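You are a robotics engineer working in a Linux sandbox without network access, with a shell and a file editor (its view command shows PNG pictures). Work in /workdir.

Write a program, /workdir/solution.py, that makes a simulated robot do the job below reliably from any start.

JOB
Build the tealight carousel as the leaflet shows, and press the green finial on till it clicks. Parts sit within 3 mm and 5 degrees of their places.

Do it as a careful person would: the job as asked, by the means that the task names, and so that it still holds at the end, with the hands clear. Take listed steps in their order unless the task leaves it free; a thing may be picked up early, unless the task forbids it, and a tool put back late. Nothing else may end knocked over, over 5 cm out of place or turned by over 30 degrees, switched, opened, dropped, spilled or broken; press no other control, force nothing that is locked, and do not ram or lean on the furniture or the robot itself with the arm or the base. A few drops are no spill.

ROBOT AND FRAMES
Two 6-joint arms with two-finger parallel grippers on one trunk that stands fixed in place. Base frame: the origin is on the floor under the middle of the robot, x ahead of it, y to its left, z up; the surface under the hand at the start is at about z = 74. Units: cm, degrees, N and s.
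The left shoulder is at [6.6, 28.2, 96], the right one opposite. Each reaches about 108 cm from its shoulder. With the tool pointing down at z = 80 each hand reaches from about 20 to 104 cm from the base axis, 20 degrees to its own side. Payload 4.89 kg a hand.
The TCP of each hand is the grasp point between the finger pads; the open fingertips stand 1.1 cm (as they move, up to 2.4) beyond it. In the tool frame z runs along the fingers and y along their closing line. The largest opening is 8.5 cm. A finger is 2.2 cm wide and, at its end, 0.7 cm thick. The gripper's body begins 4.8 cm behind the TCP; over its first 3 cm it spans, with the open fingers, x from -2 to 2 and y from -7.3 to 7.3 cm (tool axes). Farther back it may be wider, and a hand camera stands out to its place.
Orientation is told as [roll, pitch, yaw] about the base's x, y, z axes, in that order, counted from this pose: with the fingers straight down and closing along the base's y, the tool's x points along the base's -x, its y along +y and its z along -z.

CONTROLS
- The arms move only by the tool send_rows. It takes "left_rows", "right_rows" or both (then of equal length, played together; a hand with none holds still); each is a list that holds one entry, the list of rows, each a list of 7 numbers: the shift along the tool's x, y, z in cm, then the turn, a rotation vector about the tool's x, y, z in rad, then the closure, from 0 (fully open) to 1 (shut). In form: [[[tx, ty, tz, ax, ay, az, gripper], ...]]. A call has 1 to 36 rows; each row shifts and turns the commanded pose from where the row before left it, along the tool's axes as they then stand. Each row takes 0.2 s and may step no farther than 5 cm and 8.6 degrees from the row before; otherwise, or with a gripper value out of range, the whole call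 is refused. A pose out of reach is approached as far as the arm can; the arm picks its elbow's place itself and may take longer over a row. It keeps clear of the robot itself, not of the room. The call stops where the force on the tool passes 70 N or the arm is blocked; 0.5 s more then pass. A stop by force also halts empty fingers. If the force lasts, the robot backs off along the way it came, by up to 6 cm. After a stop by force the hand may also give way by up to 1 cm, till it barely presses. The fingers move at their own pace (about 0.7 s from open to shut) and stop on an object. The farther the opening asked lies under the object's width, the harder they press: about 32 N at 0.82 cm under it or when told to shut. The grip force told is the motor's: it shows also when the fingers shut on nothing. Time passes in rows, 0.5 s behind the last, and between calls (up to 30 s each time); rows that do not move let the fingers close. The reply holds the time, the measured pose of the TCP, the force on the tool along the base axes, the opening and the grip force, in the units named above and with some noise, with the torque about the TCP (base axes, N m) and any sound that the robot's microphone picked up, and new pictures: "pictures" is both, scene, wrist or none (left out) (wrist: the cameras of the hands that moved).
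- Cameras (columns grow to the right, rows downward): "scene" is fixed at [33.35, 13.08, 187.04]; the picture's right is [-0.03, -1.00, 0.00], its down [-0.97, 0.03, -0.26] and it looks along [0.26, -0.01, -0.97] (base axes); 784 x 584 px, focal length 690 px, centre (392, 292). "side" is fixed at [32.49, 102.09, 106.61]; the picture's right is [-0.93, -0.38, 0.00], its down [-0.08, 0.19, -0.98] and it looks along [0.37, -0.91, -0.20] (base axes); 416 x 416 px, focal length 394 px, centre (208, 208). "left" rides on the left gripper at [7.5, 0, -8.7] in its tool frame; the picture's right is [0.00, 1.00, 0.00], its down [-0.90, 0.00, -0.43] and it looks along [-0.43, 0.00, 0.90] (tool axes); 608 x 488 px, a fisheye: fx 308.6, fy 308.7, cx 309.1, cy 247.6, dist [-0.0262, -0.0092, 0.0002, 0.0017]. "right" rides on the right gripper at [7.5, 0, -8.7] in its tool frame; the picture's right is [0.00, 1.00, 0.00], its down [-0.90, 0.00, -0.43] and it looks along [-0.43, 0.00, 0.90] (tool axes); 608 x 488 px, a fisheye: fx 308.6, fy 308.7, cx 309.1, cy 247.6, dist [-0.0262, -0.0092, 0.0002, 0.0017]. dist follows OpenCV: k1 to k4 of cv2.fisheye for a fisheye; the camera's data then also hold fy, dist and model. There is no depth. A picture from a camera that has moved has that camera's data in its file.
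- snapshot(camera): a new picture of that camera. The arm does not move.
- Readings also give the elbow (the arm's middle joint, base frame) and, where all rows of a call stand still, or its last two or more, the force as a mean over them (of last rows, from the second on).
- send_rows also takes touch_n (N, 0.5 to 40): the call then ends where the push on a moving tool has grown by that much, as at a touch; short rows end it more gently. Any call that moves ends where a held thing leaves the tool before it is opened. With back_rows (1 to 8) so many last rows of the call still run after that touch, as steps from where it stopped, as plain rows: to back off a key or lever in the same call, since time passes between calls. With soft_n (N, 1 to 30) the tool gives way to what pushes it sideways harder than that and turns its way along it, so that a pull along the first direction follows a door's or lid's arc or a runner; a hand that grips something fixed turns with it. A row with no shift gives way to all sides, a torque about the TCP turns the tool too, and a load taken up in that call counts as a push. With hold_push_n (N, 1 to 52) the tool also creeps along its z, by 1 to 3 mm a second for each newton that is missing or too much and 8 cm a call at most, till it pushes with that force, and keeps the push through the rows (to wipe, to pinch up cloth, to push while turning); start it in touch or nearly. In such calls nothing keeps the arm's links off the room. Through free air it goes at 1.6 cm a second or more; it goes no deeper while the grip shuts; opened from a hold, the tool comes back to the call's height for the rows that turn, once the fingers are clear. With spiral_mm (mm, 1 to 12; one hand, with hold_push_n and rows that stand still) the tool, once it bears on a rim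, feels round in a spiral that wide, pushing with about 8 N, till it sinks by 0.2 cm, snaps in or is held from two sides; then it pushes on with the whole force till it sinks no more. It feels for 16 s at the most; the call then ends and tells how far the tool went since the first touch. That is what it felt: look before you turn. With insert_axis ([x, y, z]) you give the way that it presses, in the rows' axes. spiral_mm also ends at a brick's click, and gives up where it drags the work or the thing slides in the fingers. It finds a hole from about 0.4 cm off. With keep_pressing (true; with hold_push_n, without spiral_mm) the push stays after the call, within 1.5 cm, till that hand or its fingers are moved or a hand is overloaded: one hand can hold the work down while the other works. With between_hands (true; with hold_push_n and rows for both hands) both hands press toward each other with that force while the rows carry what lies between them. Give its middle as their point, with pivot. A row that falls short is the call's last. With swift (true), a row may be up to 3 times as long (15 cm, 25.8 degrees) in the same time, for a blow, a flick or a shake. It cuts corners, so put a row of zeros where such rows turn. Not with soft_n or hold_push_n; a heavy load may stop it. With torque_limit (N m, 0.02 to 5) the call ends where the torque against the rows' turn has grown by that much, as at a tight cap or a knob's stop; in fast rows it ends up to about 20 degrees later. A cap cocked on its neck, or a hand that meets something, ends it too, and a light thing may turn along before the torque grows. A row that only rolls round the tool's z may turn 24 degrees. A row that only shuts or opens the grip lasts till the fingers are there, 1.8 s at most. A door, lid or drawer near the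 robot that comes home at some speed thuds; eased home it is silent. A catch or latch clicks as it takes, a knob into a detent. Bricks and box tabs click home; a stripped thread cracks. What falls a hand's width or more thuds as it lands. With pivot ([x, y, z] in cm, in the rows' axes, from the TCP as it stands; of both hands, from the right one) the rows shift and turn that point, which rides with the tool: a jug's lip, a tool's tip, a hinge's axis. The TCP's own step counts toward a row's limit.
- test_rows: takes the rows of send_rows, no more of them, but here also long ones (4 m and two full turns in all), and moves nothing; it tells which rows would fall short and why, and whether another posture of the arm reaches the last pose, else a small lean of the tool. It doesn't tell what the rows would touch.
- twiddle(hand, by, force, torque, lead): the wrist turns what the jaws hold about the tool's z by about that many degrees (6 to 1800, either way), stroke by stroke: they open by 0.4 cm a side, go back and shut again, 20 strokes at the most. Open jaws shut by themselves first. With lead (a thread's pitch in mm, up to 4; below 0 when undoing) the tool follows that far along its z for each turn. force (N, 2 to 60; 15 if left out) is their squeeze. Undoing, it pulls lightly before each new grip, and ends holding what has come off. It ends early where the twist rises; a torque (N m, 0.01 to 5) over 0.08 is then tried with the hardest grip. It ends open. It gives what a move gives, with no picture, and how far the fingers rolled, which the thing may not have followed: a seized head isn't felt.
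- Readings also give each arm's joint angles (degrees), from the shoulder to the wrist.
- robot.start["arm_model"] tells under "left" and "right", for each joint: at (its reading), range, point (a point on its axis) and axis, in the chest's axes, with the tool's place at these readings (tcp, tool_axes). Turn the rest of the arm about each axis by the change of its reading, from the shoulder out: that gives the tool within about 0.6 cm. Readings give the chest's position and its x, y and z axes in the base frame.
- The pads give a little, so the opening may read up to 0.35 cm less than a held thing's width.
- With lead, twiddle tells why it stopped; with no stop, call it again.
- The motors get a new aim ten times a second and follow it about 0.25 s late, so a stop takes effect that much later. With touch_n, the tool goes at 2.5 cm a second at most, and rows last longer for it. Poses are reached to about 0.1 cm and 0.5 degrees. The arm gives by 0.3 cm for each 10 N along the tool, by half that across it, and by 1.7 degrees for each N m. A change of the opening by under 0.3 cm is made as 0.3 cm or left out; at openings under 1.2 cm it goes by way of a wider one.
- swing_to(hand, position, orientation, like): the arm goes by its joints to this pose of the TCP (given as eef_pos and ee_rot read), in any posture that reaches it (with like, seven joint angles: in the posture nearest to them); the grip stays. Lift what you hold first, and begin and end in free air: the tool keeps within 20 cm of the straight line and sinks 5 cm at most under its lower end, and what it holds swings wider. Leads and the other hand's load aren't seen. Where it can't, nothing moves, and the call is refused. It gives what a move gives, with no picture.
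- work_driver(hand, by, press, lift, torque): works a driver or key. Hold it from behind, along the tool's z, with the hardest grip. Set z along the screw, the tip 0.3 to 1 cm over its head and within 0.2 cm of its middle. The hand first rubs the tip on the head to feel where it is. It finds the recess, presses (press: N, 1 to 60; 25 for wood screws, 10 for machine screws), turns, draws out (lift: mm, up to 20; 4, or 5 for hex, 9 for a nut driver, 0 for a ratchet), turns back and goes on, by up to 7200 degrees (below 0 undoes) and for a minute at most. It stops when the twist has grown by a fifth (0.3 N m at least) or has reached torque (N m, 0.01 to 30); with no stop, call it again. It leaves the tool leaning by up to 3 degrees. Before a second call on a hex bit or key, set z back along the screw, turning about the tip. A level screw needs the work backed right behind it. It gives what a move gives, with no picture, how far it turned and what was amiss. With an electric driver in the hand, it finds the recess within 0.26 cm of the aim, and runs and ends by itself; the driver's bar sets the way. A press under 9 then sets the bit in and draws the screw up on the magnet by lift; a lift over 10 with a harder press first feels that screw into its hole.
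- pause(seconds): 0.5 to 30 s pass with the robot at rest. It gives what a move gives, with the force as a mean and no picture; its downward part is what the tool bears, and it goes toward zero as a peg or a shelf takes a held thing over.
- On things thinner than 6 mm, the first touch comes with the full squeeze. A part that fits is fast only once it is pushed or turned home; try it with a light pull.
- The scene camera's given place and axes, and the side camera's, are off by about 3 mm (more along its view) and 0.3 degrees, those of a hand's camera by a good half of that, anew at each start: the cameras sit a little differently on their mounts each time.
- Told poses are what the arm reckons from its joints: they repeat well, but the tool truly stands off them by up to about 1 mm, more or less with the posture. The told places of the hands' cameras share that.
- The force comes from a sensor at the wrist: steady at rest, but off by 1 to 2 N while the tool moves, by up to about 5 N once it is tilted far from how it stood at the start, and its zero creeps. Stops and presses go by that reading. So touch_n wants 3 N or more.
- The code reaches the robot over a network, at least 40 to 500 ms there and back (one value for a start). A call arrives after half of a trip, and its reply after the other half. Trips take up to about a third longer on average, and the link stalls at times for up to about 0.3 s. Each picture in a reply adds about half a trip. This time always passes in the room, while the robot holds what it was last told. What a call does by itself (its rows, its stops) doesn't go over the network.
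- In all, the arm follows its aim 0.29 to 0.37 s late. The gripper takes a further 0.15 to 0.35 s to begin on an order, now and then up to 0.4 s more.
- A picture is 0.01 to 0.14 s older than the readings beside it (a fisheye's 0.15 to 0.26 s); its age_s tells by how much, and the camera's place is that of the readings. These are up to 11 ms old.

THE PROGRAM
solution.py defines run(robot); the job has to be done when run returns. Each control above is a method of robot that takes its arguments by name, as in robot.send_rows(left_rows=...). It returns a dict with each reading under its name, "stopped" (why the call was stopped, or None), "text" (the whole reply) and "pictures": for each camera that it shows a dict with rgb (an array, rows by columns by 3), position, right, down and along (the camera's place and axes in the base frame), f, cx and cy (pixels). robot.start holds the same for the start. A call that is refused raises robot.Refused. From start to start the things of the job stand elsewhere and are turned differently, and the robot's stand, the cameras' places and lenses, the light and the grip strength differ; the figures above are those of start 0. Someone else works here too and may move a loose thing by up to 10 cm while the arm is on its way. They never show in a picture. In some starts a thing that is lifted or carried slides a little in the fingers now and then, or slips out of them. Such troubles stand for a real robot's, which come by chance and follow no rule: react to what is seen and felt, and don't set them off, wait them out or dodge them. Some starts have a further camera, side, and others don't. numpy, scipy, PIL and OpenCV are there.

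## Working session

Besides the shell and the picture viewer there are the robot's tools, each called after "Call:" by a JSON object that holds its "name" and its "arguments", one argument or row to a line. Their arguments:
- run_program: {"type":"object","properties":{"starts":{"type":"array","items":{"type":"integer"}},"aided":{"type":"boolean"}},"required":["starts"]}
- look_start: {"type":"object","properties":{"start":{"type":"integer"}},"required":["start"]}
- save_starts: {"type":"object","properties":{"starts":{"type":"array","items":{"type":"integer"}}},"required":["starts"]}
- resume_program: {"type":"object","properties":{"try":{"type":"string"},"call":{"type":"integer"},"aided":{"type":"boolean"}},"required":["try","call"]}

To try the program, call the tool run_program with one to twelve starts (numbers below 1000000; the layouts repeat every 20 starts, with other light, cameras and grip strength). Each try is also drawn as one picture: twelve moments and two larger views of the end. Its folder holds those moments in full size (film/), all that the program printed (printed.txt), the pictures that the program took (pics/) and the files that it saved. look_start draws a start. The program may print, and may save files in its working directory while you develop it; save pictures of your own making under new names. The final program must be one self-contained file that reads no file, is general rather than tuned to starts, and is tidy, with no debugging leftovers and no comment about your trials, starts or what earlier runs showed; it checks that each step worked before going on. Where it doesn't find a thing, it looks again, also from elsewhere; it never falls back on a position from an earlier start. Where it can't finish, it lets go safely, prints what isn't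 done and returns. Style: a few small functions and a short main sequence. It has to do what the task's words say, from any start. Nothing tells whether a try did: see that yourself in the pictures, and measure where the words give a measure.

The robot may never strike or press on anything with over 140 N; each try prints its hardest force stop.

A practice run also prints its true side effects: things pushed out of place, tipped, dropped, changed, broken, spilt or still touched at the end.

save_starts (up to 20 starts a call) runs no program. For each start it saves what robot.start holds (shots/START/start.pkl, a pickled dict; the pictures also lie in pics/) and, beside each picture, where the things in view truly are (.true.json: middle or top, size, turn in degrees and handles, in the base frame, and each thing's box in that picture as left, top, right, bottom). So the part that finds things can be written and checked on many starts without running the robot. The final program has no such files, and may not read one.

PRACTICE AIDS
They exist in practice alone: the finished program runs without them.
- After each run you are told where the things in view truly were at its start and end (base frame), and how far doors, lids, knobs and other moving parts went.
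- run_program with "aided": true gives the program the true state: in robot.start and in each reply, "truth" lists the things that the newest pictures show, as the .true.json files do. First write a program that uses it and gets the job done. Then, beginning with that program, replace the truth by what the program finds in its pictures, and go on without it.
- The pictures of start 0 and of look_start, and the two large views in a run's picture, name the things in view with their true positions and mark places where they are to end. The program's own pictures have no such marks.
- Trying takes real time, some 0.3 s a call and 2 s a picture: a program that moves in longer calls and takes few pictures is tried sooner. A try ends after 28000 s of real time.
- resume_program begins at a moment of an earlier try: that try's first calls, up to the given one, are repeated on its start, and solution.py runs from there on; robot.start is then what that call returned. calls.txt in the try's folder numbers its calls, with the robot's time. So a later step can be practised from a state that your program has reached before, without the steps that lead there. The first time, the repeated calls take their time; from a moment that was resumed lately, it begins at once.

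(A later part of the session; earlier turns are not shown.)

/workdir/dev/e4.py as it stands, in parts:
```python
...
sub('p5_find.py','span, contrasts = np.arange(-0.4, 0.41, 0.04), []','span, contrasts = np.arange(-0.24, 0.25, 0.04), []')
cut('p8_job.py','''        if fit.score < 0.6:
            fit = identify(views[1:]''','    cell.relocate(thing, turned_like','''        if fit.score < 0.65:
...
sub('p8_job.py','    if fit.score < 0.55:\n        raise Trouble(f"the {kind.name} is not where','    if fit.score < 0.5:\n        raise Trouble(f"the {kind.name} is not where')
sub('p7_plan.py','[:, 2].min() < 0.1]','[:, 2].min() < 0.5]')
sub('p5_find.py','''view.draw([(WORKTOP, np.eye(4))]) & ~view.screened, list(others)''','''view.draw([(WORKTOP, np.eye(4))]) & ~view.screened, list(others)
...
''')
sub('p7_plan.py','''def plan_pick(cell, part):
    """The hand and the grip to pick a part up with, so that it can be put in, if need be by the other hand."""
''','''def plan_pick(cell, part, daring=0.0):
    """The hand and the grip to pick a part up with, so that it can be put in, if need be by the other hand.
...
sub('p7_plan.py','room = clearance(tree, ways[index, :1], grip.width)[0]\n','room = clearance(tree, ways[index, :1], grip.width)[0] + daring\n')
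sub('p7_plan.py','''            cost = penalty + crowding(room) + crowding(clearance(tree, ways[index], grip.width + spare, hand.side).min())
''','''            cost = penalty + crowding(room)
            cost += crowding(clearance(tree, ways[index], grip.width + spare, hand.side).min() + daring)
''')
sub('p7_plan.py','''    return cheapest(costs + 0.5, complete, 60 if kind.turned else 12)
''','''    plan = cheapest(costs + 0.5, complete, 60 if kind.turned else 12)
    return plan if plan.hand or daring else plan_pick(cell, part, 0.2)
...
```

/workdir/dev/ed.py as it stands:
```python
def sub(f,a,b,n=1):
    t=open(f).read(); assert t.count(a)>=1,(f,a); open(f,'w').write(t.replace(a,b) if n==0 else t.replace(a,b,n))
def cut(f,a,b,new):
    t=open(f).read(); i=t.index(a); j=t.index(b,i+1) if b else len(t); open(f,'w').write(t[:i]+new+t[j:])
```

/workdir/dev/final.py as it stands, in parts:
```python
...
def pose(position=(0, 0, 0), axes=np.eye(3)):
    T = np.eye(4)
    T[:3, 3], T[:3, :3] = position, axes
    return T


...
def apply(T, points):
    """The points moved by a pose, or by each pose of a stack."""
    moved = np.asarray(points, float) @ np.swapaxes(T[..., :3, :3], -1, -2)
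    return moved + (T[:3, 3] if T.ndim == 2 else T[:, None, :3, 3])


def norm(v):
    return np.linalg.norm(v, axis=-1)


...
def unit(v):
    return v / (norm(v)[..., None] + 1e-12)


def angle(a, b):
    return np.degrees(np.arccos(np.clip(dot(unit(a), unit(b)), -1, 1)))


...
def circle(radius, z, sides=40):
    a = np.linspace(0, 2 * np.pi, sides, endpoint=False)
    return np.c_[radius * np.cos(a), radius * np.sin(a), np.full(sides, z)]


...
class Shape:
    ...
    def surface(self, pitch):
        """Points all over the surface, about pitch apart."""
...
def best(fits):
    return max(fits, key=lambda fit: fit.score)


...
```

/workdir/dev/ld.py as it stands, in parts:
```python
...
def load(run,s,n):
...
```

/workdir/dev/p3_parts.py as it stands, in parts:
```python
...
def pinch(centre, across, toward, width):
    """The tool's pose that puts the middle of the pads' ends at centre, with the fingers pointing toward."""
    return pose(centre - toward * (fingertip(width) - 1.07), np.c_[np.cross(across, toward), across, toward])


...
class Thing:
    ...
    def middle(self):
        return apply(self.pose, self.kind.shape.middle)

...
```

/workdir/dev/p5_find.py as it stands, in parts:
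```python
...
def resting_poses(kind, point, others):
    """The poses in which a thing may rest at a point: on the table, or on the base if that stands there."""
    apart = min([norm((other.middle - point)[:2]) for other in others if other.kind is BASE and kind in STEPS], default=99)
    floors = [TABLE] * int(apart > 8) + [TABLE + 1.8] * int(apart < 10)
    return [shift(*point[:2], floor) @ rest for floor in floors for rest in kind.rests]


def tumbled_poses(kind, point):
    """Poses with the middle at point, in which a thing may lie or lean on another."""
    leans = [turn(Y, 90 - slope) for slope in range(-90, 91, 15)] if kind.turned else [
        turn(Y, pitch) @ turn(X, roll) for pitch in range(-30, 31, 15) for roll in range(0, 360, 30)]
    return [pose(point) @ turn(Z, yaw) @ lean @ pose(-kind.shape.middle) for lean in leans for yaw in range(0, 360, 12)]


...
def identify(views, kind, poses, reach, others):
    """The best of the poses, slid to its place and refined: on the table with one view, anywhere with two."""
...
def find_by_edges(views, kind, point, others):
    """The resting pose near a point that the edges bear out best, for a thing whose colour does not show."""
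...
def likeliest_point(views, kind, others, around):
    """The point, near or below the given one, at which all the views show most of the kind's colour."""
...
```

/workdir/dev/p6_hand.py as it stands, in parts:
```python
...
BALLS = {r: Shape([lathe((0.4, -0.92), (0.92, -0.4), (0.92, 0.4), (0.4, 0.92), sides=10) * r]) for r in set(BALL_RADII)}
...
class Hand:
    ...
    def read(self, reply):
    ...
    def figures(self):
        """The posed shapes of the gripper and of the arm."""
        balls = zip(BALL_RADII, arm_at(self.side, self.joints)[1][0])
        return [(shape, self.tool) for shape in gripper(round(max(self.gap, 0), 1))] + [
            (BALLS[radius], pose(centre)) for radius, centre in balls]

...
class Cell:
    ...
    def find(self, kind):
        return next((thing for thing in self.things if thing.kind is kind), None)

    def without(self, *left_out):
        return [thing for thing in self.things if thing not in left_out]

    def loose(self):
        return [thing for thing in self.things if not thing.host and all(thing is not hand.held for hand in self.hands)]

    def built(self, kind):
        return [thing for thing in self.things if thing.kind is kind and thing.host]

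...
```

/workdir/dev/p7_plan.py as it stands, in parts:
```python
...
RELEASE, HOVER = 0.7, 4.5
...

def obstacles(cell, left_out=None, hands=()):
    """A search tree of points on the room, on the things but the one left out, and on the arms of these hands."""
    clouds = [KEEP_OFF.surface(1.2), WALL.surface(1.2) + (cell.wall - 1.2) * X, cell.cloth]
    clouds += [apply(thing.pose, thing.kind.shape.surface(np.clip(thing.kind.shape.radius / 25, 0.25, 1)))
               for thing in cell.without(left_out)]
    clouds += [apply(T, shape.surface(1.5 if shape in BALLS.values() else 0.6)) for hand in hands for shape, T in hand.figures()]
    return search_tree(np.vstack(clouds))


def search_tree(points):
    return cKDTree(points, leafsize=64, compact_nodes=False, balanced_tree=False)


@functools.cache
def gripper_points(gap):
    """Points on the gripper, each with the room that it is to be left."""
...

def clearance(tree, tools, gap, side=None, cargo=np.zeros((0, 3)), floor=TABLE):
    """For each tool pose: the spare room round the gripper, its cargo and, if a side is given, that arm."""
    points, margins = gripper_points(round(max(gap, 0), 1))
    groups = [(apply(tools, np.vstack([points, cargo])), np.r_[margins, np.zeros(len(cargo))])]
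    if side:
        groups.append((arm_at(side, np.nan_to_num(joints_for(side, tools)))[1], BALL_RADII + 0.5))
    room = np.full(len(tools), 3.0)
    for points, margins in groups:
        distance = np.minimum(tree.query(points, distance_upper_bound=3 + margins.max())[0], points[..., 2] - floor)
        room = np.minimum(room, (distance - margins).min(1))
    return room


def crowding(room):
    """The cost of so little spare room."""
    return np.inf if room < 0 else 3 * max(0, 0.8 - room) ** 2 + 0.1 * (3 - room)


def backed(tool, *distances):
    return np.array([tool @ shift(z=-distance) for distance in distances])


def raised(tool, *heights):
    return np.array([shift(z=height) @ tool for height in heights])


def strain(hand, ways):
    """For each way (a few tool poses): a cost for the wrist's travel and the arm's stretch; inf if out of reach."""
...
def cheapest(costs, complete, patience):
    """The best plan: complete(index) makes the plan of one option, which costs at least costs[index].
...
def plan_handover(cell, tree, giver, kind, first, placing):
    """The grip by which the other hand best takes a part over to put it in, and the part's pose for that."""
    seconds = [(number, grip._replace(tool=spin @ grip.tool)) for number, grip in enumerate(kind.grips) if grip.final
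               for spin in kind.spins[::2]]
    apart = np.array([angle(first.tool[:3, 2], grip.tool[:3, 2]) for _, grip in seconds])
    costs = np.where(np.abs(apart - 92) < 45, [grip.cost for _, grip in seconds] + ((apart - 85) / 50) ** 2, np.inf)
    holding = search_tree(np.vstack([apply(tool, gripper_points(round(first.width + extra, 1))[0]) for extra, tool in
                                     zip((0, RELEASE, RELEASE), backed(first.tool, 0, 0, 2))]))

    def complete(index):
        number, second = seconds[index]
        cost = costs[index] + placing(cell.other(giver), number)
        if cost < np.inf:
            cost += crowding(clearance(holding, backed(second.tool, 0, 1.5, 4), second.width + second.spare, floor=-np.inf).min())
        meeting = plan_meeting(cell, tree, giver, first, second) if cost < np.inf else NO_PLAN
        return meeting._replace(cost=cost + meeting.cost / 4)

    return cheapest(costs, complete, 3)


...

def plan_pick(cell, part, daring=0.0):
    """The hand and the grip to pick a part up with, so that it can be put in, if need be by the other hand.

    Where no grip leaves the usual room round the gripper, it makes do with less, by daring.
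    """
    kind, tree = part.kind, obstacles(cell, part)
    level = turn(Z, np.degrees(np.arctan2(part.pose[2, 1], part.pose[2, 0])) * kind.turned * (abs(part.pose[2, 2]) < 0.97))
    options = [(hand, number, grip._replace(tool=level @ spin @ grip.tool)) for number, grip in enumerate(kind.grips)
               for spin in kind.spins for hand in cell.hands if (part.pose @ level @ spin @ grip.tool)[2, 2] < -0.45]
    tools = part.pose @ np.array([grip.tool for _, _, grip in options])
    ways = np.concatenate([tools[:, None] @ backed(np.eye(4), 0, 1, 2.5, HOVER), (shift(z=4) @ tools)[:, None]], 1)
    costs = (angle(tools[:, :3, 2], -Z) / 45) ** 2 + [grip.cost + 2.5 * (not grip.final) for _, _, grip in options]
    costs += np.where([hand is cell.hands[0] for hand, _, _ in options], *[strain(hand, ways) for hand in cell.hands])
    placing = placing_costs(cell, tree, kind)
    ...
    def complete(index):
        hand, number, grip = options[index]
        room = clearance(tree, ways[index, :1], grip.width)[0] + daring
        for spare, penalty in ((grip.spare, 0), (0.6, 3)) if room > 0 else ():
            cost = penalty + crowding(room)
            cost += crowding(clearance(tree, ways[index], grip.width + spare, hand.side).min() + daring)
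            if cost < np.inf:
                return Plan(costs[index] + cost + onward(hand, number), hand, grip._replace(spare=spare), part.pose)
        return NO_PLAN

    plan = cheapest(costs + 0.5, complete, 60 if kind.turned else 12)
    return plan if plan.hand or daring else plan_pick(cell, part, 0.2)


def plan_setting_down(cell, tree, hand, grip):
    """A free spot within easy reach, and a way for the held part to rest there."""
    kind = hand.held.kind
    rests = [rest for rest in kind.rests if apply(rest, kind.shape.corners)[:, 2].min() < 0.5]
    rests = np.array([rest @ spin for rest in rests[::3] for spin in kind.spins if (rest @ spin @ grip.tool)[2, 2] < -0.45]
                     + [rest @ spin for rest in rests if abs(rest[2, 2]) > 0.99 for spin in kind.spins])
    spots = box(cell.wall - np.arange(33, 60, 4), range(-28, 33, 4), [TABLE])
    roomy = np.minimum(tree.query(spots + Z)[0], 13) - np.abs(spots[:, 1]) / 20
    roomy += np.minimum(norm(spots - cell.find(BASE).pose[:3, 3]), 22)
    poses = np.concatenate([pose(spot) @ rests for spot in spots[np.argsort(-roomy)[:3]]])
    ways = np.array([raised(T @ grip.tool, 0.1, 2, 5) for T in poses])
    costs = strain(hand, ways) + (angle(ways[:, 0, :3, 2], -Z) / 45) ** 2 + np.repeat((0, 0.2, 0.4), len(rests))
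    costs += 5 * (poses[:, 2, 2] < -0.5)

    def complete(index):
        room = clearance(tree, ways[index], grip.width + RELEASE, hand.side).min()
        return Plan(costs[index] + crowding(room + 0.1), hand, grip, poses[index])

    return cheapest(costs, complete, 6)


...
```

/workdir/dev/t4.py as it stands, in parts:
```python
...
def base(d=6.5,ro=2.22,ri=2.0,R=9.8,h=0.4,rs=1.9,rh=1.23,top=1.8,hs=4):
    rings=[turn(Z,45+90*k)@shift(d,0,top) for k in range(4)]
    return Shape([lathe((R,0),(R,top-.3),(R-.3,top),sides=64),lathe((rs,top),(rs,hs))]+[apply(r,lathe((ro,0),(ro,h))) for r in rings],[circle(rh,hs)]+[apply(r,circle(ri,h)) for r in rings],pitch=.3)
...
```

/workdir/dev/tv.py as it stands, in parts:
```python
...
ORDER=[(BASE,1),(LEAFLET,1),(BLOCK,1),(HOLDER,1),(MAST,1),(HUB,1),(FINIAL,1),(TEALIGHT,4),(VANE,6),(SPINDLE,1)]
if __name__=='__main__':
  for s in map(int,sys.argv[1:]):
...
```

Call:
{"name": "run_program", "arguments": {
  "starts": [2,13,14,16,17,19]
}}

```text
start 2: the program ran to its end; ended at 4458 s after 2252 calls; force stops 0; side effects: none; picture: runs/017_start2/film.png
truly, at the start (base frame, cm): carousel base middle [49.5, 5.5, 76.0], turned -8.0 degrees; tealight middle [66.5, 30.5, 75.1], turned -3.0 degrees; tealight middle [72.1, 40.5, 75.1], turned 14.0 degrees; tealight middle [56.0, 28.4, 75.1], turned 145.0 degrees; tealight middle [68.5, 7.3, 75.1], turned -13.0 degrees; green mast middle [66.0, 22.8, 80.3], turned 108.0 degrees; brass spindle middle [78.5, 0.3, 77.5], turned -114.0 degrees; red hub middle [91.3, -15.1, 75.3], turned 136.0 degrees; wooden vane middle [86.7, -25.1, 75.1], turned -19.0 degrees; wooden vane middle [53.8, -20.1, 75.1], turned -35.0 degrees; wooden vane middle [80.7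, 12.0, 75.1], turned 94.0 degrees; wooden vane middle [72.6, -18.7, 76.5], turned 4.0 degrees; wooden vane middle [90.8, -2.1, 75.1], turned -52.0 degrees; wooden vane middle [55.6, -34.7, 75.1], turned -61.0 degrees; green finial middle [34.9, -0.5, 74.9], turned -177.0 degrees; mast holder middle [66.9, 20.2, 75.3], turned -72.0 degrees
truly, at the end (base frame, cm): carousel base middle [49.5, 5.5, 76.0], turned -8.0 degrees; tealight middle [26.5, -29.4, 72.6], turned 58.0 degrees; tealight middle [53.5, 0.2, 76.9], turned -39.0 degrees; tealight middle [55.0, -28.1, 75.1], turned -62.0 degrees; tealight middle [44.2, 1.4, 76.9], turned -174.0 degrees; green mast middle [49.5, 5.5, 81.5], turned 87.0 degrees; brass spindle middle [49.5, 5.5, 89.0], turned -125.0 degrees; red hub middle [49.5, 5.5, 90.0], turned 172.0 degrees; wooden vane middle [48.2, 8.5, 77.7], turned -136.0 degrees; wooden vane middle [55.9, 4.7, 90.9], turned -8.0 degrees; wooden vane middle [43.0, -20.1, 75.1], turned 68.0 degrees; wooden vane middle [53.4, 10.6, 90.9], turned 52.0 degrees; wooden vane middle [47.0, 11.4, 91.0], turned 113.0 degrees; wooden vane middle [52.0, -0.5, 91.0], turned -68.0 degrees; green finial middle [42.9, 28.1, 74.9], turned 90.0 degrees; pink tablet middle [36.9, -57.0, 79.0], turned -90.0 degrees
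layout 2 uns/017_start2
Trouble: forced drop tealight.
Trouble: the tealight is not where it was.
Trouble: forced drop vane.
Trouble: the tealight is not where it was.
Trouble: no good grip on the tealight.
Trouble: the tealight is not where it was.
Trouble: no good grip on the tealight.
Trouble: no good grip on the tealight.
Trouble: no good grip on the tealight.
Trouble: no loose tealight is in sight.
Trouble: no loose tealight is in sight.
Trouble: the tealight cannot be reached.
Trouble: no good grip on the tealight.
Trouble: no good grip on the tealight.
Trouble: no good grip on the tealight.
Trouble: no good grip on the tealight.
Trouble: no good grip on the tealight.
Not done: 2 x tealight, 2 x vane, 1 x finial, the finial's click

start 13: the program ran to its end; ended at 1401 s after 708 calls; force stops 0; side effects: none; picture: runs/017_start13/film.png
truly, at the start (base frame, cm): carousel base middle [65.0, 11.2, 76.0], turned -91.0 degrees; tealight middle [64.3, 48.6, 75.1], turned -71.0 degrees; tealight middle [56.1, 35.5, 75.1], turned -155.0 degrees; tealight middle [80.3, -2.0, 75.1], turned -123.0 degrees; tealight middle [36.6, 25.0, 75.1], turned -7.0 degrees; green mast middle [71.7, 31.7, 80.3], turned 93.0 degrees; brass spindle middle [62.3, 28.3, 77.5], turned 64.0 degrees; red hub middle [42.9, 17.3, 75.3], turned -21.0 degrees; wooden vane middle [53.7, -14.8, 75.1], turned -123.0 degrees; wooden vane middle [50.1, 1.1, 75.1], turned 77.0 degrees; wooden vane middle [74.3, -14.1, 75.1], turned 82.0 degrees; wooden vane middle [43.0, -25.4, 75.1], turned -139.0 degrees; wooden vane middle [70.5, -34.2, 75.1], turned -114.0 degrees; wooden vane middle [40.0, -7.1, 75.1], turned 157.0 degrees; green finial middle [69.5, -10.0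, 74.9], turned 149.0 degrees; vane holder middle [62.2, -19.5, 75.4], turned -90.0 degrees
truly, at the end (base frame, cm): carousel base middle [65.0, 11.2, 76.0], turned -91.0 degrees; tealight middle [69.8, 15.8, 76.9], turned -105.0 degrees; tealight middle [69.5, 6.4, 76.9], turned -167.0 degrees; tealight middle [60.3, 6.6, 76.9], turned -110.0 degrees; tealight middle [60.4, 15.9, 76.9], turned -4.0 degrees; green mast middle [65.0, 11.2, 81.5], turned 119.0 degrees; brass spindle middle [65.0, 11.2, 89.0], turned 85.0 degrees; red hub middle [65.0, 11.2, 90.0], turned 29.0 degrees; wooden vane middle [64.9, 4.7, 91.0], turned -91.0 degrees; wooden vane middle [70.6, 7.9, 91.0], turned -31.0 degrees; wooden vane middle [70.6, 14.3, 91.0], turned 29.0 degrees; wooden vane middle [65.1, 17.6, 91.0], turned 89.0 degrees; wooden vane middle [59.5, 14.5, 91.0], turned 149.0 degrees; wooden vane middle [59.4, 8.0, 91.0], turned -151.0 degrees; green finial middle [65.0, 11.2, 93.1], turned -91.0 degrees; pink tablet middle [31.9, -57.0, 79.0], turned -90.0 degrees
layout 13 ns/017_start13
Trouble: forced drop tealight.
Trouble: the tealight is not where it was.
Trouble: forced drop hub.
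Trouble: the hub is not where it was.
Trouble: the mast does not sit right.
Trouble: the spindle does not sit right.
Trouble: the hub is not where it was.
The carousel is built, and the finial has clicked on.

start 14: the program ran to its end; ended at 899 s after 389 calls; force stops 0; side effects: none; picture: runs/017_start14/film.png
truly, at the start (base frame, cm): carousel base middle [67.9, 13.5, 76.0], turned -90.0 degrees; tealight middle [63.5, 39.8, 75.1], turned -70.0 degrees; tealight middle [67.0, 32.0, 75.1], turned -156.0 degrees; tealight middle [50.5, 16.7, 75.1], turned -20.0 degrees; tealight middle [60.6, 48.0, 75.1], turned 57.0 degrees; green mast middle [74.1, 37.7, 80.3], turned 88.0 degrees; brass spindle middle [62.0, 26.3, 77.5], turned -149.0 degrees; red hub middle [59.1, -7.1, 75.3], turned -70.0 degrees; wooden vane middle [88.3, 5.3, 75.1], turned -135.0 degrees; wooden vane middle [50.1, 7.6, 75.1], turned -179.0 degrees; wooden vane middle [81.9, -5.4, 75.1], turned -57.0 degrees; wooden vane middle [44.0, -9.4, 75.1], turned -120.0 degrees; wooden vane middle [49.6, -5.3, 75.1], turned 87.0 degrees; wooden vane middle [84.5, -28.9, 75.1], turned -133.0 degrees; green finial middle [55.6, -34.6, 74.9], turned 49.0 degrees; vane holder middle [67.2, -14.5, 75.4], turned -90.0 degrees
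truly, at the end (base frame, cm): carousel base middle [67.9, 13.5, 76.0], turned -90.0 degrees; tealight middle [63.2, 8.8, 76.9], turned -104.0 degrees; tealight middle [72.6, 18.2, 76.9], turned -176.0 degrees; tealight middle [63.3, 18.2, 76.9], turned -21.0 degrees; tealight middle [72.5, 8.8, 76.9], turned 26.0 degrees; green mast middle [67.9, 13.5, 81.6], turned 67.0 degrees; brass spindle middle [66.6, 16.4, 76.6], turned 100.0 degrees; red hub middle [59.1, -7.1, 75.3], turned -70.0 degrees; wooden vane middle [88.3, 5.3, 75.1], turned -135.0 degrees; wooden vane middle [50.1, 7.6, 75.1], turned -179.0 degrees; wooden vane middle [81.9, -5.4, 75.1], turned -57.0 degrees; wooden vane middle [44.0, -9.4, 75.1], turned -120.0 degrees; wooden vane middle [49.6, -5.3, 75.1], turned 87.0 degrees; wooden vane middle [84.5, -28.9, 75.1], turned -133.0 degrees; green finial middle [55.6, -34.6, 74.9], turned 49.0 degrees; pink tablet middle [36.9, -52.0, 79.0], turned -90.0 degrees
layout 14 ns/017_start14
Trouble: forced drop spindle.
Trouble: the right hand did not get hold of the spindle.
Trouble: the right hand did not get hold of the spindle.
Trouble: the right hand did not get hold of the spindle.
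Trouble: the right hand did not get hold of the spindle.
Trouble: the left hand did not get hold of the spindle.
Trouble: the left hand did not get hold of the spindle.
Trouble: the left hand did not get hold of the spindle.
Trouble: the left hand did not get hold of the spindle.
Trouble: the left hand did not get hold of the spindle.
Not done: 1 x spindle, 1 x hub, 6 x vane, 1 x finial, the finial's click

start 16: the program ran to its end; ended at 1687 s after 724 calls; force stops 0; side effects: none; picture: runs/017_start16/film.png
truly, at the start (base frame, cm): carousel base middle [72.9, 3.5, 76.0], turned -90.0 degrees; tealight middle [63.2, 37.1, 75.1], turned 42.0 degrees; tealight middle [56.3, 19.7, 75.1], turned -161.0 degrees; tealight middle [71.6, 38.6, 75.1], turned -27.0 degrees; tealight middle [68.9, 18.8, 75.1], turned 150.0 degrees; green mast middle [77.9, 29.3, 80.3], turned 87.0 degrees; brass spindle middle [85.1, 18.5, 77.5], turned -148.0 degrees; red hub middle [52.2, -18.8, 75.3], turned 65.0 degrees; wooden vane middle [54.4, -0.2, 75.1], turned -42.0 degrees; wooden vane middle [79.8, -13.2, 75.1], turned 31.0 degrees; wooden vane middle [57.9, -32.5, 75.1], turned -8.0 degrees; wooden vane middle [88.1, -11.4, 75.1], turned 65.0 degrees; wooden vane middle [58.2, -10.4, 75.1], turned -12.0 degrees; wooden vane middle [87.5, -35.4, 75.1], turned 95.0 degrees; green finial middle [87.5, -0.9, 74.9], turned 52.0 degrees; vane holder middle [72.2, -24.5, 75.4], turned -90.0 degrees
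truly, at the end (base frame, cm): carousel base middle [72.9, 3.5, 76.0], turned -90.0 degrees; tealight middle [77.5, -1.1, 76.9], turned 12.0 degrees; tealight middle [77.5, 8.2, 76.9], turned -162.0 degrees; tealight middle [68.2, -1.1, 76.9], turned -173.0 degrees; tealight middle [68.2, 8.2, 76.9], turned 150.0 degrees; green mast middle [72.9, 3.5, 81.5], turned 65.0 degrees; brass spindle middle [72.9, 3.5, 89.0], turned -163.0 degrees; red hub middle [72.9, 3.5, 90.0], turned 91.0 degrees; wooden vane middle [67.3, 6.7, 91.0], turned 151.0 degrees; wooden vane middle [78.5, 0.3, 91.0], turned -29.0 degrees; wooden vane middle [73.0, -2.9, 91.0], turned -89.0 degrees; wooden vane middle [67.4, 0.2, 91.0], turned -149.0 degrees; wooden vane middle [78.4, 6.8, 91.0], turned 31.0 degrees; wooden vane middle [72.8, 9.9, 91.0], turned 91.0 degrees; green finial middle [72.9, 3.5, 93.1], turned -112.0 degrees; pink tablet middle [41.9, -62.0, 79.0], turned -90.0 degrees
layout 16 ns/017_start16
Trouble: forced drop tealight.
Trouble: the vane slipped out of the right hand.
Trouble: forced drop vane.
Trouble: the vane slipped out of the right hand.
Trouble: the finial slipped out of the left hand.
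The carousel is built, and the finial has clicked on.

start 17: the program ran to its end; ended at 3895 s after 2090 calls; force stops 0; side effects: none; picture: runs/017_start17/film.png
truly, at the start (base frame, cm): carousel base middle [62.7, 10.7, 76.0], turned -89.0 degrees; tealight middle [72.7, 39.3, 75.1], turned 110.0 degrees; tealight middle [53.5, 27.9, 75.1], turned -138.0 degrees; tealight middle [39.0, 18.7, 75.1], turned 171.0 degrees; tealight middle [63.3, 44.8, 75.1], turned -126.0 degrees; green mast middle [61.3, 32.3, 80.3], turned 87.0 degrees; brass spindle middle [48.9, 22.5, 77.5], turned 18.0 degrees; red hub middle [43.6, 6.8, 75.3], turned -61.0 degrees; wooden vane middle [43.7, -28.0, 75.1], turned -142.0 degrees; wooden vane middle [45.6, -16.3, 75.1], turned 152.0 degrees; wooden vane middle [78.2, -30.8, 75.1], turned -51.0 degrees; wooden vane middle [67.1, -41.7, 75.1], turned 170.0 degrees; wooden vane middle [74.3, -17.5, 75.1], turned -114.0 degrees; wooden vane middle [56.2, -14.1, 75.1], turned 78.0 degrees; green finial middle [45.7, -4.3, 74.9], turned -178.0 degrees; vane holder middle [62.2, -19.5, 75.4], turned -90.0 degrees
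truly, at the end (base frame, cm): carousel base middle [62.7, 10.7, 76.0], turned -89.0 degrees; tealight middle [67.3, 15.5, 76.9], turned 95.0 degrees; tealight middle [58.0, 15.3, 76.9], turned -168.0 degrees; tealight middle [67.5, 6.2, 76.9], turned 171.0 degrees; tealight middle [44.1, -20.1, 75.1], turned 28.0 degrees; green mast middle [62.7, 10.7, 81.5], turned 70.0 degrees; brass spindle middle [62.7, 10.7, 89.0], turned 4.0 degrees; red hub middle [62.7, 10.7, 90.0], turned -59.0 degrees; wooden vane middle [59.4, 16.2, 91.0], turned 121.0 degrees; wooden vane middle [54.8, 10.3, 76.9], turned -174.0 degrees; wooden vane middle [66.0, 5.2, 91.0], turned -59.0 degrees; wooden vane middle [59.6, 5.1, 91.0], turned -119.0 degrees; wooden vane middle [65.9, 16.3, 91.0], turned 61.0 degrees; wooden vane middle [69.2, 10.8, 91.0], turned 1.0 degrees; green finial middle [45.7, -4.3, 74.9], turned -178.0 degrees; pink tablet middle [31.9, -57.0, 79.0], turned -90.0 degrees
layout 17 ns/017_start17
Trouble: forced drop vane.
Trouble: the left hand did not get hold of the vane.
Trouble: the left hand did not get hold of the vane.
Trouble: no good grip on the tealight.
Trouble: no good grip on the tealight.
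Trouble: no good grip on the tealight.
Trouble: no good grip on the tealight.
Trouble: no good grip on the tealight.
Trouble: no good grip on the tealight.
Trouble: no good grip on the tealight.
Trouble: no good grip on the tealight.
Trouble: no good grip on the tealight.
Trouble: no good grip on the tealight.
Trouble: no good grip on the tealight.
Trouble: the right hand has no free way.
Trouble: the right hand has no free way.
Trouble: the right hand has no free way.
Trouble: the right hand has no free way.
Trouble: the right hand has no free way.
Not done: 2 x tealight, 1 x vane, 1 x finial, the finial's click

start 19: the program ran to its end; ended at 791 s after 375 calls; force stops 0; side effects: none; picture: runs/017_start19/film.png
truly, at the start (base frame, cm): carousel base middle [62.9, 8.5, 76.0], turned -90.0 degrees; tealight middle [60.9, 30.9, 75.1], turned -18.0 degrees; tealight middle [58.1, 23.1, 75.1], turned -152.0 degrees; tealight middle [45.9, 16.2, 75.1], turned -26.0 degrees; tealight middle [52.6, 35.1, 75.1], turned -132.0 degrees; green mast middle [70.0, 29.2, 80.3], turned 86.0 degrees; brass spindle middle [47.5, 22.9, 77.5], turned 165.0 degrees; red hub middle [75.7, -39.3, 75.3], turned -174.0 degrees; wooden vane middle [44.3, 6.6, 75.1], turned 75.0 degrees; wooden vane middle [36.6, -14.2, 75.1], turned -44.0 degrees; wooden vane middle [51.3, -9.3, 75.1], turned -15.0 degrees; wooden vane middle [81.2, -1.3, 75.1], turned -34.0 degrees; wooden vane middle [81.2, -25.5, 75.1], turned -55.0 degrees; wooden vane middle [49.0, -22.4, 75.1], turned 111.0 degrees; green finial middle [48.2, -5.2, 74.9], turned 165.0 degrees; vane holder middle [62.2, -19.5, 75.4], turned -90.0 degrees
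truly, at the end (base frame, cm): carousel base middle [62.9, 8.5, 76.0], turned -90.0 degrees; tealight middle [58.3, 3.8, 76.9], turned -49.0 degrees; tealight middle [67.5, 13.2, 76.9], turned -155.0 degrees; tealight middle [58.2, 13.2, 76.9], turned -26.0 degrees; tealight middle [67.6, 3.9, 76.9], turned -162.0 degrees; green mast middle [62.9, 8.5, 81.6], turned 74.0 degrees; brass spindle middle [61.7, 5.7, 76.7], turned -105.0 degrees; red hub middle [75.7, -39.3, 75.3], turned -174.0 degrees; wooden vane middle [44.3, 6.6, 75.1], turned 75.0 degrees; wooden vane middle [36.6, -14.2, 75.1], turned -44.0 degrees; wooden vane middle [51.3, -9.3, 75.1], turned -15.0 degrees; wooden vane middle [81.2, -1.3, 75.1], turned -34.0 degrees; wooden vane middle [81.2, -25.5, 75.1], turned -55.0 degrees; wooden vane middle [49.0, -22.4, 75.1], turned 111.0 degrees; green finial middle [48.2, -5.2, 74.9], turned 165.0 degrees; pink tablet middle [31.9, -57.0, 79.0], turned -90.0 degrees
layout 19 ns/017_start19
no drop ('tealight', 1, 'tilt', (125, 9))
Trouble: forced drop spindle.
Trouble: the right hand did not get hold of the spindle.
Trouble: the left hand did not get hold of the spindle.
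Trouble: the right hand did not get hold of the spindle.
Trouble: the right hand did not get hold of the spindle.
Trouble: the right hand did not get hold of the spindle.
Trouble: the right hand did not get hold of the spindle.
Trouble: the left hand did not get hold of the spindle.
Trouble: the left hand did not get hold of the spindle.
Trouble: the spindle is not where it was.
Not done: 1 x spindle, 1 x hub, 6 x vane, 1 x finial, the finial's click
```

```bash
cd /workdir/dev; for s in 14 19; do n=$(grep "DROP ('spindle" ../runs/017_start$s/log.txt | cut -d' ' -f1); sed -n "$n,\$p" ../runs/017_start$s/log.txt | grep "edges\| pick\|missed\|measure spindle" | head -12 | cut -c1-125; done; n=$(grep "DROP ('vane" ../runs/017_start17/log.txt | cut -d' ' -f1); sed -n "$n,\$p" ../runs/017_start17/log.txt | grep -v "measure [bthms]\|moved\|survey\|wick\|TROUBLE" | head -32 | cut -c1-125
```

```text
90 edges spindle 0.58 (63.20 15.72 77.15) yaw 11.3 tilt 97.9
91 pick 8.0 right w 0.76 final False tilt 16 in-part 105 at [63. 16. 77.]
92 measure spindle 0.67 (63.26 15.62 77.15) yaw 11.5 tilt 98.1 d [ 0.05 -0.09 -0.01]
93 missed right t=403.7 gap 2.16 f 0.1 F [-0.9, 0.4, 0.0] STOP row 6 (right hand): touch  
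106 edges spindle 0.48 (63.22 15.27 76.85) yaw 130.7 tilt 97.3
111 edges spindle 0.67 (63.24 15.57 77.12) yaw 13.2 tilt 97.9
112 pick 8.6 right w 0.76 final False tilt 16 in-part 105 at [63. 16. 77.]
113 measure spindle 0.66 (63.26 15.52 77.13) yaw 14.9 tilt 97.6 d [0.01 0.05 0.03]
114 missed right t=489.6 gap 2.16 f 0.2 F [-1.5, 0.8, 0.1] STOP row 6 (right hand): touch  
125 edges spindle 0.62 (63.16 15.85 77.17) yaw 11.8 tilt 98.3
126 pick 8.2 right w 0.76 final False tilt 16 in-part 105 at [63. 16. 77.]
127 measure spindle 0.62 (63.18 15.80 77.18) yaw 12.5 tilt 98.4 d [ 0.01 -0.    0.01]
91 edges spindle 0.55 (58.13 6.30 77.14) yaw -10.8 tilt 97.5
92 pick 8.1 right w 0.76 final False tilt 17 in-part 105 at [58.  6. 77.]
93 measure spindle 0.58 (58.19 6.25 77.14) yaw -10.1 tilt 97.5 d [ 0.07 -0.01  0.  ]
94 missed right t=357.8 gap 2.21 f 0.1 F [-1.0, 0.2, 0.6] STOP row 6 (right hand): touch  
107 edges spindle 0.60 (58.17 6.34 77.07) yaw -10.9 tilt 97.2
108 pick 8.5 left w 0.76 final False tilt 17 in-part 105 at [58.  6. 77.]
109 measure spindle 0.58 (58.08 6.42 77.09) yaw -12.0 tilt 97.0 d [-0.1   0.02  0.03]
110 missed left t=404.9 gap 2.11 f 0.1 F [-0.6, 0.3, 1.3] STOP row 6 (left hand): touch a 
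123 pick 8.5 right w 0.76 final False tilt 19 in-part 105 at [58.  6. 77.]
124 measure spindle 0.62 (58.27 6.52 76.82) yaw 97.4 tilt 92.6 d [0.04 0.01 0.01]
125 missed right t=461.3 gap 2.21 f 0.0 F [-1.3, 0.6, 0.4] STOP row 5 (right hand): touch  
138 edges spindle 0.50 (58.18 6.25 77.12) yaw -10.9 tilt 98.0
141 DROP ('vane', 2, 'at', (-2, 1, 24, 0))
148 measure vane 0.75 (64.58 10.82 91.35) yaw 0.7 tilt 1.7 d [-0.07  0.05 -0.03]
149 measure vane 0.85 (63.65 12.36 91.35) yaw 61.0 tilt 3.5 d [-0.11 -0.06 -0.02]
150 install vane 2 t=654.8
151 locate vane 0.77 (59.34 10.81 76.90) yaw -176.0 tilt 130.8
152 pick 14.2 left w 3.8 final True tilt 10 in-part 10 at [58.  6. 76.]
154 taken left t=673.5 gap 3.8 f 8.9 F [-0.7, -0.2, 0.4] err -0.03 0.08 0.06 | 0.1 -0.3 0.3
155 down left t=682.0 gap 3.8 f 9.0 F [-0.6, 0.1, 1.1] 
156 pick 3.4 left w 3.8 final True tilt 21 in-part 20 at [58. 15. 76.]
158 taken left t=698.7 gap 3.77 f 8.7 F [0.4, 0.9, 0.5] err -0.03 0.03 -0.01 | -0.0 -0.1 0.2
159 down left t=709.6 gap 3.77 f 8.5 F [0.3, 0.6, 2.1] 
160 pick 16.0 left w 1.2 final False tilt 43 in-part 90 at [59. 11. 77.]
161 measure vane 0.77 (59.42 10.65 76.84) yaw -177.2 tilt 130.3 d [ 0.07 -0.07 -0.04]
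162 missed left t=724.7 gap 2.55 f 0.0 F [1.8, 0.8, 1.6] STOP row 6 (left hand): touch a 
167 measure vane 0.87 (64.57 10.78 91.27) yaw 0.7 tilt 2.5 d [ 0.01  0.01 -0.02]
168 measure vane 0.92 (63.62 12.35 91.30) yaw 60.9 tilt 3.8 d [0.   0.03 0.02]
169 install tealight 2 t=733.6
170 locate tealight 0.92 (43.85 23.93 74.06) yaw -2.6 tilt 1.1
172 pick 2.0 left w 3.8 final True tilt 20 in-part 20 at [44. 24. 74.]
174 taken left t=756.3 gap 3.72 f 7.4 F [-0.6, 0.0, -0.1] err -0.01 0.04 0.01 | -0.2 -0.2 0.1
177 side base 0.80 (62.86 10.74 74.10) yaw 0.6 tilt 0.2 d [0.07 0.02 0.1 ]
178 held tealight 0.69 d 0.02 0.00 -0.05 | -0.1 0.1 0.1
180 in left t=789.4 gap 3.72 f 6.8 F [-0.9, -0.4, -0.2] STOP row 3 (left hand): touch a  -0.01 0.04 0.03 | 0.3 -0.1 -0.2
182 seated -0.01 -0.04 0.00 | 0.3 -0.0 -0.8
183 install tealight 3 t=793.8
184 locate tealight 0.91 (52.17 -12.12 74.13) yaw -0.5 tilt 1.1
186 pick 10.0 left w 3.8 final True tilt 1 in-part 0 at [ 52. -12.  74.]
188 taken left t=808.2 gap 3.77 f 8.8 F [-0.5, 0.3, 0.8] err 0.03 -0.00 -0.10 | 0.0 0.1 0.1
189 handover inf
190 down left t=818.6 gap 3.77 f 8.9 F [-0.1, 0.1, 1.1] STOP row 12 (left hand): touch  
191 locate tealight 0.88 (44.13 24.09 73.98) yaw -0.2 tilt 0.1
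193 pick 1.9 left w 3.8 final True tilt 20 in-part 20 at [44. 24. 74.]
```

```bash
cd /workdir/dev; n=$(grep "DROP ('vane" ../runs/017_start2/log.txt | cut -d' ' -f1); sed -n "$n,\$p" ../runs/017_start2/log.txt | grep -v "measure [bhms]\|moved\|survey\|wick\|measure vane\|taken\|side" | head -44 | cut -c1-112 | sed -E 's/ f [0-9.]+ F \[[^]]*\]?//g; s/([ (-])0\./\1./g'
```

```text
221 DROP ('vane', 4, 'at', (0, 5, 24, 0))
222 TROUBLE left t=963.5 gap 2.8 at [ 47.   9. 101.] right t=956.1 gap 1.4
224 measure tealight .66 (44.38 1.64 75.75) yaw -38.9 tilt 1.2 d [0.2  .2  .01]
229 install vane 4 t=967.1
232 locate vane .45 (42.03 1.68 78.60) yaw 48.6 tilt .2
233 tumbled vane .58 (51.65 11.45 75.76) yaw -135.8 tilt 18.3
234 edges vane .48 (51.65 11.45 75.76) yaw -135.8 tilt 18.3
237 locate vane .49 (42.18 2.01 78.59) yaw 50.4 tilt .2
238 tumbled vane .72 (51.51 11.69 77.08) yaw -136.2 tilt 160.3
239 pick 6.6 left w 3.8 final True tilt 45 in-part 45 at [45. 11. 76.]
240 measure tealight .92 (45.45 10.69 75.80) yaw -21.9 tilt .8 d [-.01 -.05  .01]
242 down left t=1066.0 gap 3.81 
243 pick 9.2 left w 3.8 final True tilt 45 in-part 45 at [55.  9. 76.]
244 measure tealight .87 (54.45 9.40 75.70) yaw -6.7 tilt .5 d [-.31 -.09 -.09]
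246 down left t=1099.7 gap 3.75 
247 pick 4.9 right w 3.8 final True tilt 21 in-part 20 at [44.  2. 76.]
248 measure tealight .14 (44.29 1.77 75.80) yaw -38.2 tilt 1.2 d [-.1   .08  .01]
249 TROUBLE left t=1110.2 gap 4.48 at [ 33.  58. 106.] right t=1118.3 gap 5.24 f .2 F
255 install tealight 1 t=1125.5
256 locate tealight .16 (38.78 -.71 77.71) yaw -136.3 tilt 89.9
257 tumbled tealight .18 (52.05 -4.02 76.93) yaw 60.0 tilt 17.6
258 edges tealight .08 (52.05 -4.02 76.93) yaw 60.0 tilt 17.6
261 locate tealight .84 (55.21 32.36 73.93) yaw 1.9 tilt .6
263 pick 2.6 left w 3.8 final True tilt 19 in-part 20 at [55. 32. 74.]
264 measure tealight .83 (55.12 32.29 73.88) yaw 2.1 tilt .9 d [-.09 -.07 -.06]
269 held tealight .65 d .09 .00 -.20 | .4 -1.9 -.2
271 in left t=1211.8 gap 3.75 STOP row 3 (left hand): touch a  .05 .06 -.00 | .4 -0
272 measure tealight .93 (44.13 1.48 75.86) yaw 158.2 tilt .6 d [-.1  -.04  .06]
273 seated .07 .07 .00 | -.4 .5 1.0
274 install tealight 2 t=1216.2
277 locate tealight .88 (54.97 -27.98 74.10) yaw .9 tilt 1.1
279 pick 10.0 right w 3.8 final True tilt 1 in-part 0 at [ 55. -28.  74.]
280 measure tealight .89 (54.96 -27.97 74.11) yaw -.5 tilt 1.4 d [-.01  .01  .02]
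282 handover inf
283 down right t=1248.3 gap 3.75 STOP row 12 (right hand): touch 
286 locate tealight .90 (55.02 -28.09 74.14) yaw -.3 tilt .9
288 pick 10.0 right w 3.8 final True tilt 1 in-part 0 at [ 55. -28.  74.]
289 measure tealight .87 (55.03 -28.12 74.16) yaw -1.8 tilt 1.2 d [-.   -.03  .02]
291 handover inf
292 down right t=1280.2 gap 3.75 
295 locate tealight .91 (55.07 -27.96 74.15) yaw 2.6 tilt 1.1
297 pick 10.0 right w 3.8 final True tilt 1 in-part 0 at [ 55. -28.  74.]
298 measure tealight .89 (55.05 -27.98 74.18) yaw 2.1 tilt 1.5 d [-.03 -.02  .03]
300 handover inf
```

```bash
cd /workdir/dev; cat > e5.py <<'E'
from ed import *
sub('p7_plan.py','''def plan_pick(cell, part, daring=0.0):
    """The hand and the grip to pick a part up with, so that it can be put in, if need be by the other hand.

    Where no grip leaves the usual room round the gripper, it makes do with less, by daring.
    """
''','''def plan_pick(cell, part):
    """The hand and the grip to pick a part up with, so that it can be put in, if need be by the other hand."""
''')
sub('p7_plan.py','grip.width)[0] + daring\n','grip.width)[0]\n')
sub('p7_plan.py','''            cost = penalty + crowding(room)
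            cost += crowding(clearance(tree, ways[index], grip.width + spare, hand.side).min() + daring)
''','''            cost = penalty + crowding(room) + crowding(clearance(tree, ways[index], grip.width + spare, hand.side).min())
''')
sub('p7_plan.py','''    plan = cheapest(costs + 0.5, complete, 60 if kind.turned else 12)
    return plan if plan.hand or daring else plan_pick(cell, part, 0.2)
''','''    return cheapest(costs + 0.5, complete, 60 if kind.turned else 12)
''')
cut('p7_plan.py','def obstacles(','@functools.cache\ndef gripper_points','''class Obstacles:
    """Points to keep clear of, over a floor on which the base may stand."""

    def __init__(self, points, floor=-np.inf, base=None):
        self.tree, self.floor, self.base = cKDTree(points, leafsize=64, compact_nodes=False, balanced_tree=False), floor, base

    def distance(self, points, limit):
        on_base = self.base is not None and norm(points[..., :2] - self.base.middle[:2]) < 9.5
        return np.minimum(self.tree.query(points, distance_upper_bound=limit)[0], points[..., 2] - self.floor - 1.8 * on_base)


def obstacles(cell, left_out=None, hands=()):
    """The room, the things but the one left out, and the arms of these hands."""
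    clouds = [KEEP_OFF.surface(1.2), WALL.surface(1.2) + (cell.wall - 1.2) * X, cell.cloth]
    clouds += [apply(thing.pose, thing.kind.shape.surface(np.clip(thing.kind.shape.radius / 25, 0.25, 1)))
               for thing in cell.without(left_out)]
    clouds += [apply(T, shape.surface(1.5 if shape in BALLS.values() else 0.6)) for hand in hands for shape, T in hand.figures()]
    return Obstacles(np.vstack(clouds), TABLE, cell.find(BASE))


''')
sub('p7_plan.py','cargo=np.zeros((0, 3)), floor=TABLE):','cargo=np.zeros((0, 3))):')
sub('p7_plan.py','''        distance = np.minimum(tree.query(points, distance_upper_bound=3 + margins.max())[0], points[..., 2] - floor)
        room = np.minimum(room, (distance - margins).min(1))
''','''        room = np.minimum(room, (tree.distance(points, 3 + margins.max()) - margins).min(1))
''')
sub('p7_plan.py','holding = search_tree(np.vstack(','holding = Obstacles(np.vstack(')
sub('p7_plan.py','''                                     zip((0, RELEASE''','''                                   zip((0, RELEASE''')
sub('p7_plan.py',', second.width + second.spare, floor=-np.inf)',', second.width + second.spare)')
sub('p7_plan.py','np.minimum(tree.query(spots + Z)[0], 13)','np.minimum(tree.tree.query(spots + Z)[0], 13)')
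sub('drop.py','tree.query(','tree.tree.query(')
import re
for f in ('p7_plan.py','p8_job.py'):
    t=open(f).read(); t=re.sub(r'(?<![.\w])tree\b','around',t); open(f,'w').write(t)
E
python e5.py; cat > t25.py <<'E'
from ld import *
import time,sys
CASES=((16,14,279,FINIAL),(16,17,240,FINIAL),(16,19,111,SPINDLE),(17,14,111,SPINDLE),(17,19,107,SPINDLE),(17,17,151,VANE),(17,2,238,VANE))
def case(run,s,n,kind):
    cell,v,h=load(run,s,n); part=min((t for t in cell.loose() if t.kind is kind),key=lambda t:norm(t.middle-cell.find(BASE).middle)); others=[t for t in cell.without(part) if t.kind is not LEAFLET]; views=cell.first+[v]
    if len(views)==1: part.pose=identify(views,kind,resting_poses(kind,part.middle,others),3,others).pose
    else:
        p=likeliest_point(views,kind,others,part.middle); a=identify(views,kind,tumbled_poses(kind,p),kind.shape.radius,others); part.pose=best([Fit(a.score-.1,a.pose),find_by_edges(views,kind,p,others)]).pose
    return cell,part
if __name__=='__main__':
  for c in CASES:
    cell,part=case(*c); p=plan_pick(cell,part); out=f'{c[1]} {part.kind.name} {(part.middle-cell.find(BASE).middle).round(1)} {p.cost:.1f}'
    tops=sorted(cell.built(TEALIGHT)+cell.built(MAST)*(not cell.built(SPINDLE)),key=lambda t:norm((t.middle-part.middle)[:2]))
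    for top in tops[:4]:
        if p.hand: break
        host,top.host=top.host,None; q=plan_pick(cell,top); out+=f' | {top.kind.name} {q.cost:.1f}'
        if q.hand: cell.things.remove(top); p=plan_pick(cell,part); out+=f' -> {p.cost:.1f}'
        else: top.host=host
    print(out,p.grip and p.grip[1:])
E
OMP_NUM_THREADS=1 python t25.py; grep -n "around" p7_plan.py | head -5 | cut -c1-120
```

```text
14 finial [3.6 0.2 0.7] inf | tealight inf | tealight inf | tealight 15.7 -> inf | tealight 15.4 -> inf None
17 finial [0.4 5.  0.7] inf | tealight inf | tealight 16.4 -> inf | tealight inf | tealight 8.5 -> inf None
19 spindle [-1.3 -3.1  0.7] inf | mast 0.3 -> inf | tealight 2.5 -> inf | tealight 2.5 -> inf | tealight 2.7 -> inf None
14 spindle [-1.3  2.9  0.6] inf | mast 0.2 -> inf | tealight 2.7 -> 12.5 (0.76, 0.7, False, 1.4)
19 spindle [-1.3 -2.7  0.7] inf | mast 0.3 -> inf | tealight 2.8 -> 13.0 (0.76, 0.7, False, 1.4)
17 vane [-7.8 -0.4  1. ] inf | tealight 13.9 -> inf | tealight 3.7 -> inf | tealight 6.2 -> inf | tealight inf None
2 vane [-1.3  3.1  1.8] inf | tealight 6.2 -> inf | tealight 8.2 -> inf | tealight 3.2 -> inf | tealight inf None
40:def clearance(around, tools, gap, side=None, cargo=np.zeros((0, 3))):
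48:        room = np.minimum(room, (around.distance(points, 3 + margins.max()) - margins).min(1))
88:def plan_placing(cell, around, hand, kind, grip, chosen=None):
99:        room = clearance(around, ways[index], grip.width + RELEASE, hand.side)
105:def plan_meeting(cell, around, giver, first, second):
```

```bash
cd /workdir/dev; cat > t26.py <<'E'
from t25 import *
PINCHES={FINIAL:[(z*Z,a,1.78) for z in (.5,1.4,2.3) for a in circle(1,0,12)[:6]]+[(1.7*Z,Z,3.4)],
 SPINDLE:[(z*Z,a,w) for z,w in ((.5,.76),(2.5,1.8),(4.8,.77),(5.7,.77),(6.5,.77)) for a in circle(1,0,12)[:6]]+[(3.5*Z,Z,7)],
 VANE:[(-1.4*Z,X,.8),(-1.4*Z,Y,.8),(np.array([.2,0,.6]),Y,.78),(np.array([2,0,.6]),Y,.78),(np.array([2,0,.6]),Z,1.2)]+[(apply(BLADE,[x,y,0]),BLADE[:3,2],.2) for x,y in ((6.5,1),(6.5,-1),(8.5,1.3),(8.5,-1.3),(9,0))]+[(apply(BLADE,[8.4,0,0]),BLADE[:3,1],3.8)]}
for c in CASES:
    cell,part=case(*c); around=obstacles(cell,part); own=Obstacles(apply(part.pose,part.kind.shape.surface(.2))); t0=time.time()
    dirs=[-Z]+[-unit(Z+np.tan(np.radians(t))*d) for t in (15,30,45,60) for d in circle(1,0,8 if t==15 else 16)]
    res=[]; n=0
    for i,(ce,a,w) in enumerate(PINCHES[part.kind]):
        ce,a=apply(part.pose,ce),part.pose[:3,:3]@a
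        for d in dirs:
            mis=abs(90-angle(a,d))
            if mis>(12 if part.kind.turned and abs(a@part.pose[:3,2])<.5 else 42): continue
            ac=unit(a-d*(a@d)); ww=w*np.cos(np.radians(mis))+(min(w,1.2))*np.sin(np.radians(mis))
            tools=np.array([pinch(ce-d*(1.07-deep),f*ac,d,ww) for deep in (.3,.55,.9) for f in (1,-1)]); n+=6
            room=np.minimum(clearance(around,tools,ww+.6),clearance(around,tools,ww))
            for k in np.flatnonzero(room>0):
                T=tools[k]; ways=T@backed(np.eye(4),0,1,2.5,HOVER)
                rr=max((clearance(around,ways,ww+.6,hd.side).min() if np.isfinite(strain(hd,ways[None])[0]) else -9) for hd in cell.hands)
                if rr>0: res.append((round(rr,2),i,round(mis),(.3,.55,.9)[k//2],round(angle(d,-Z)),round(clearance(around,raised(T,4),ww)[0],1),round(clearance(own,ways,ww+.6).min(),2)))
    print(c[1],part.kind.name,n,len(res),f'{time.time()-t0:.0f}s',*sorted(res,reverse=True)[:4])
E
OMP_NUM_THREADS=1 python t26.py | sed 's/np.float64//g; s/[(),]//g; s/ 0\./ ./g'
```

```text
14 finial 1296 0 5s
17 finial 1170 0 5s
19 spindle 1800 0 5s
14 spindle 1938 0 5s
19 spindle 1872 0 5s
17 vane 1992 308 8s 1.61 7 42 .3 30 3.0 -0.12 1.61 7 42 .3 30 3.0 -0.12 1.58 10 19 .3 30 3.0 .35 1.58 10 19 .3 30 3.0 .35
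2 vane 2484 68 8s 1.19 0 15 .3 60 .6 .15 1.07 0 15 .55 60 .5 .08 1.04 1 14 .3 45 -0.7 .16 .93 1 8 .3 60 .1 .15
```

```bash
cd /workdir/dev; python - <<'E'
from ed import *
sub('t26.py','pinch(ce-d*(1.07-deep),f*ac,d,ww) for deep in (.3,.55,.9)','pinch(ce+Z*deep,f*ac,d,ww) for deep in (.3,.6,.8)')
sub('t26.py','(.3,.55,.9)','(.3,.6,.8)')
E
OMP_NUM_THREADS=1 python t26.py | sed 's/np.float64//g; s/[(,]//g; s/)/;/g; s/ 0\./ ./g'
```

```text
14 finial 1296 0 4s
17 finial 1170 0 4s
19 spindle 1800 4 5s .06; 21 8 .8 30 .9; .08;; .06; 21 8 .8 30 .9; .08;; .04; 21 3 .8 30 .5; .11;; .04; 21 3 .8 30 .5; .11;;
14 spindle 1938 0 5s
19 spindle 1872 0 5s
17 vane 1992 359 8s 1.72; 7 35 .8 45 3.0; -0.09;; 1.72; 7 35 .8 45 3.0; -0.09;; 1.7; 7 41 .8 45 3.0; -0.09;; 1.7; 7 41 .8 45 3.0; -0.09;;
2 vane 2484 65 9s 1.37; 0 15 .8 60 -0.1; -0.07;; 1.26; 0 15 .6 60 .0; -0.1;; 1.14; 1 8 .8 60 -0.6; -0.1;; 1.1; 0 15 .3 60 .3; -0.05;;
```

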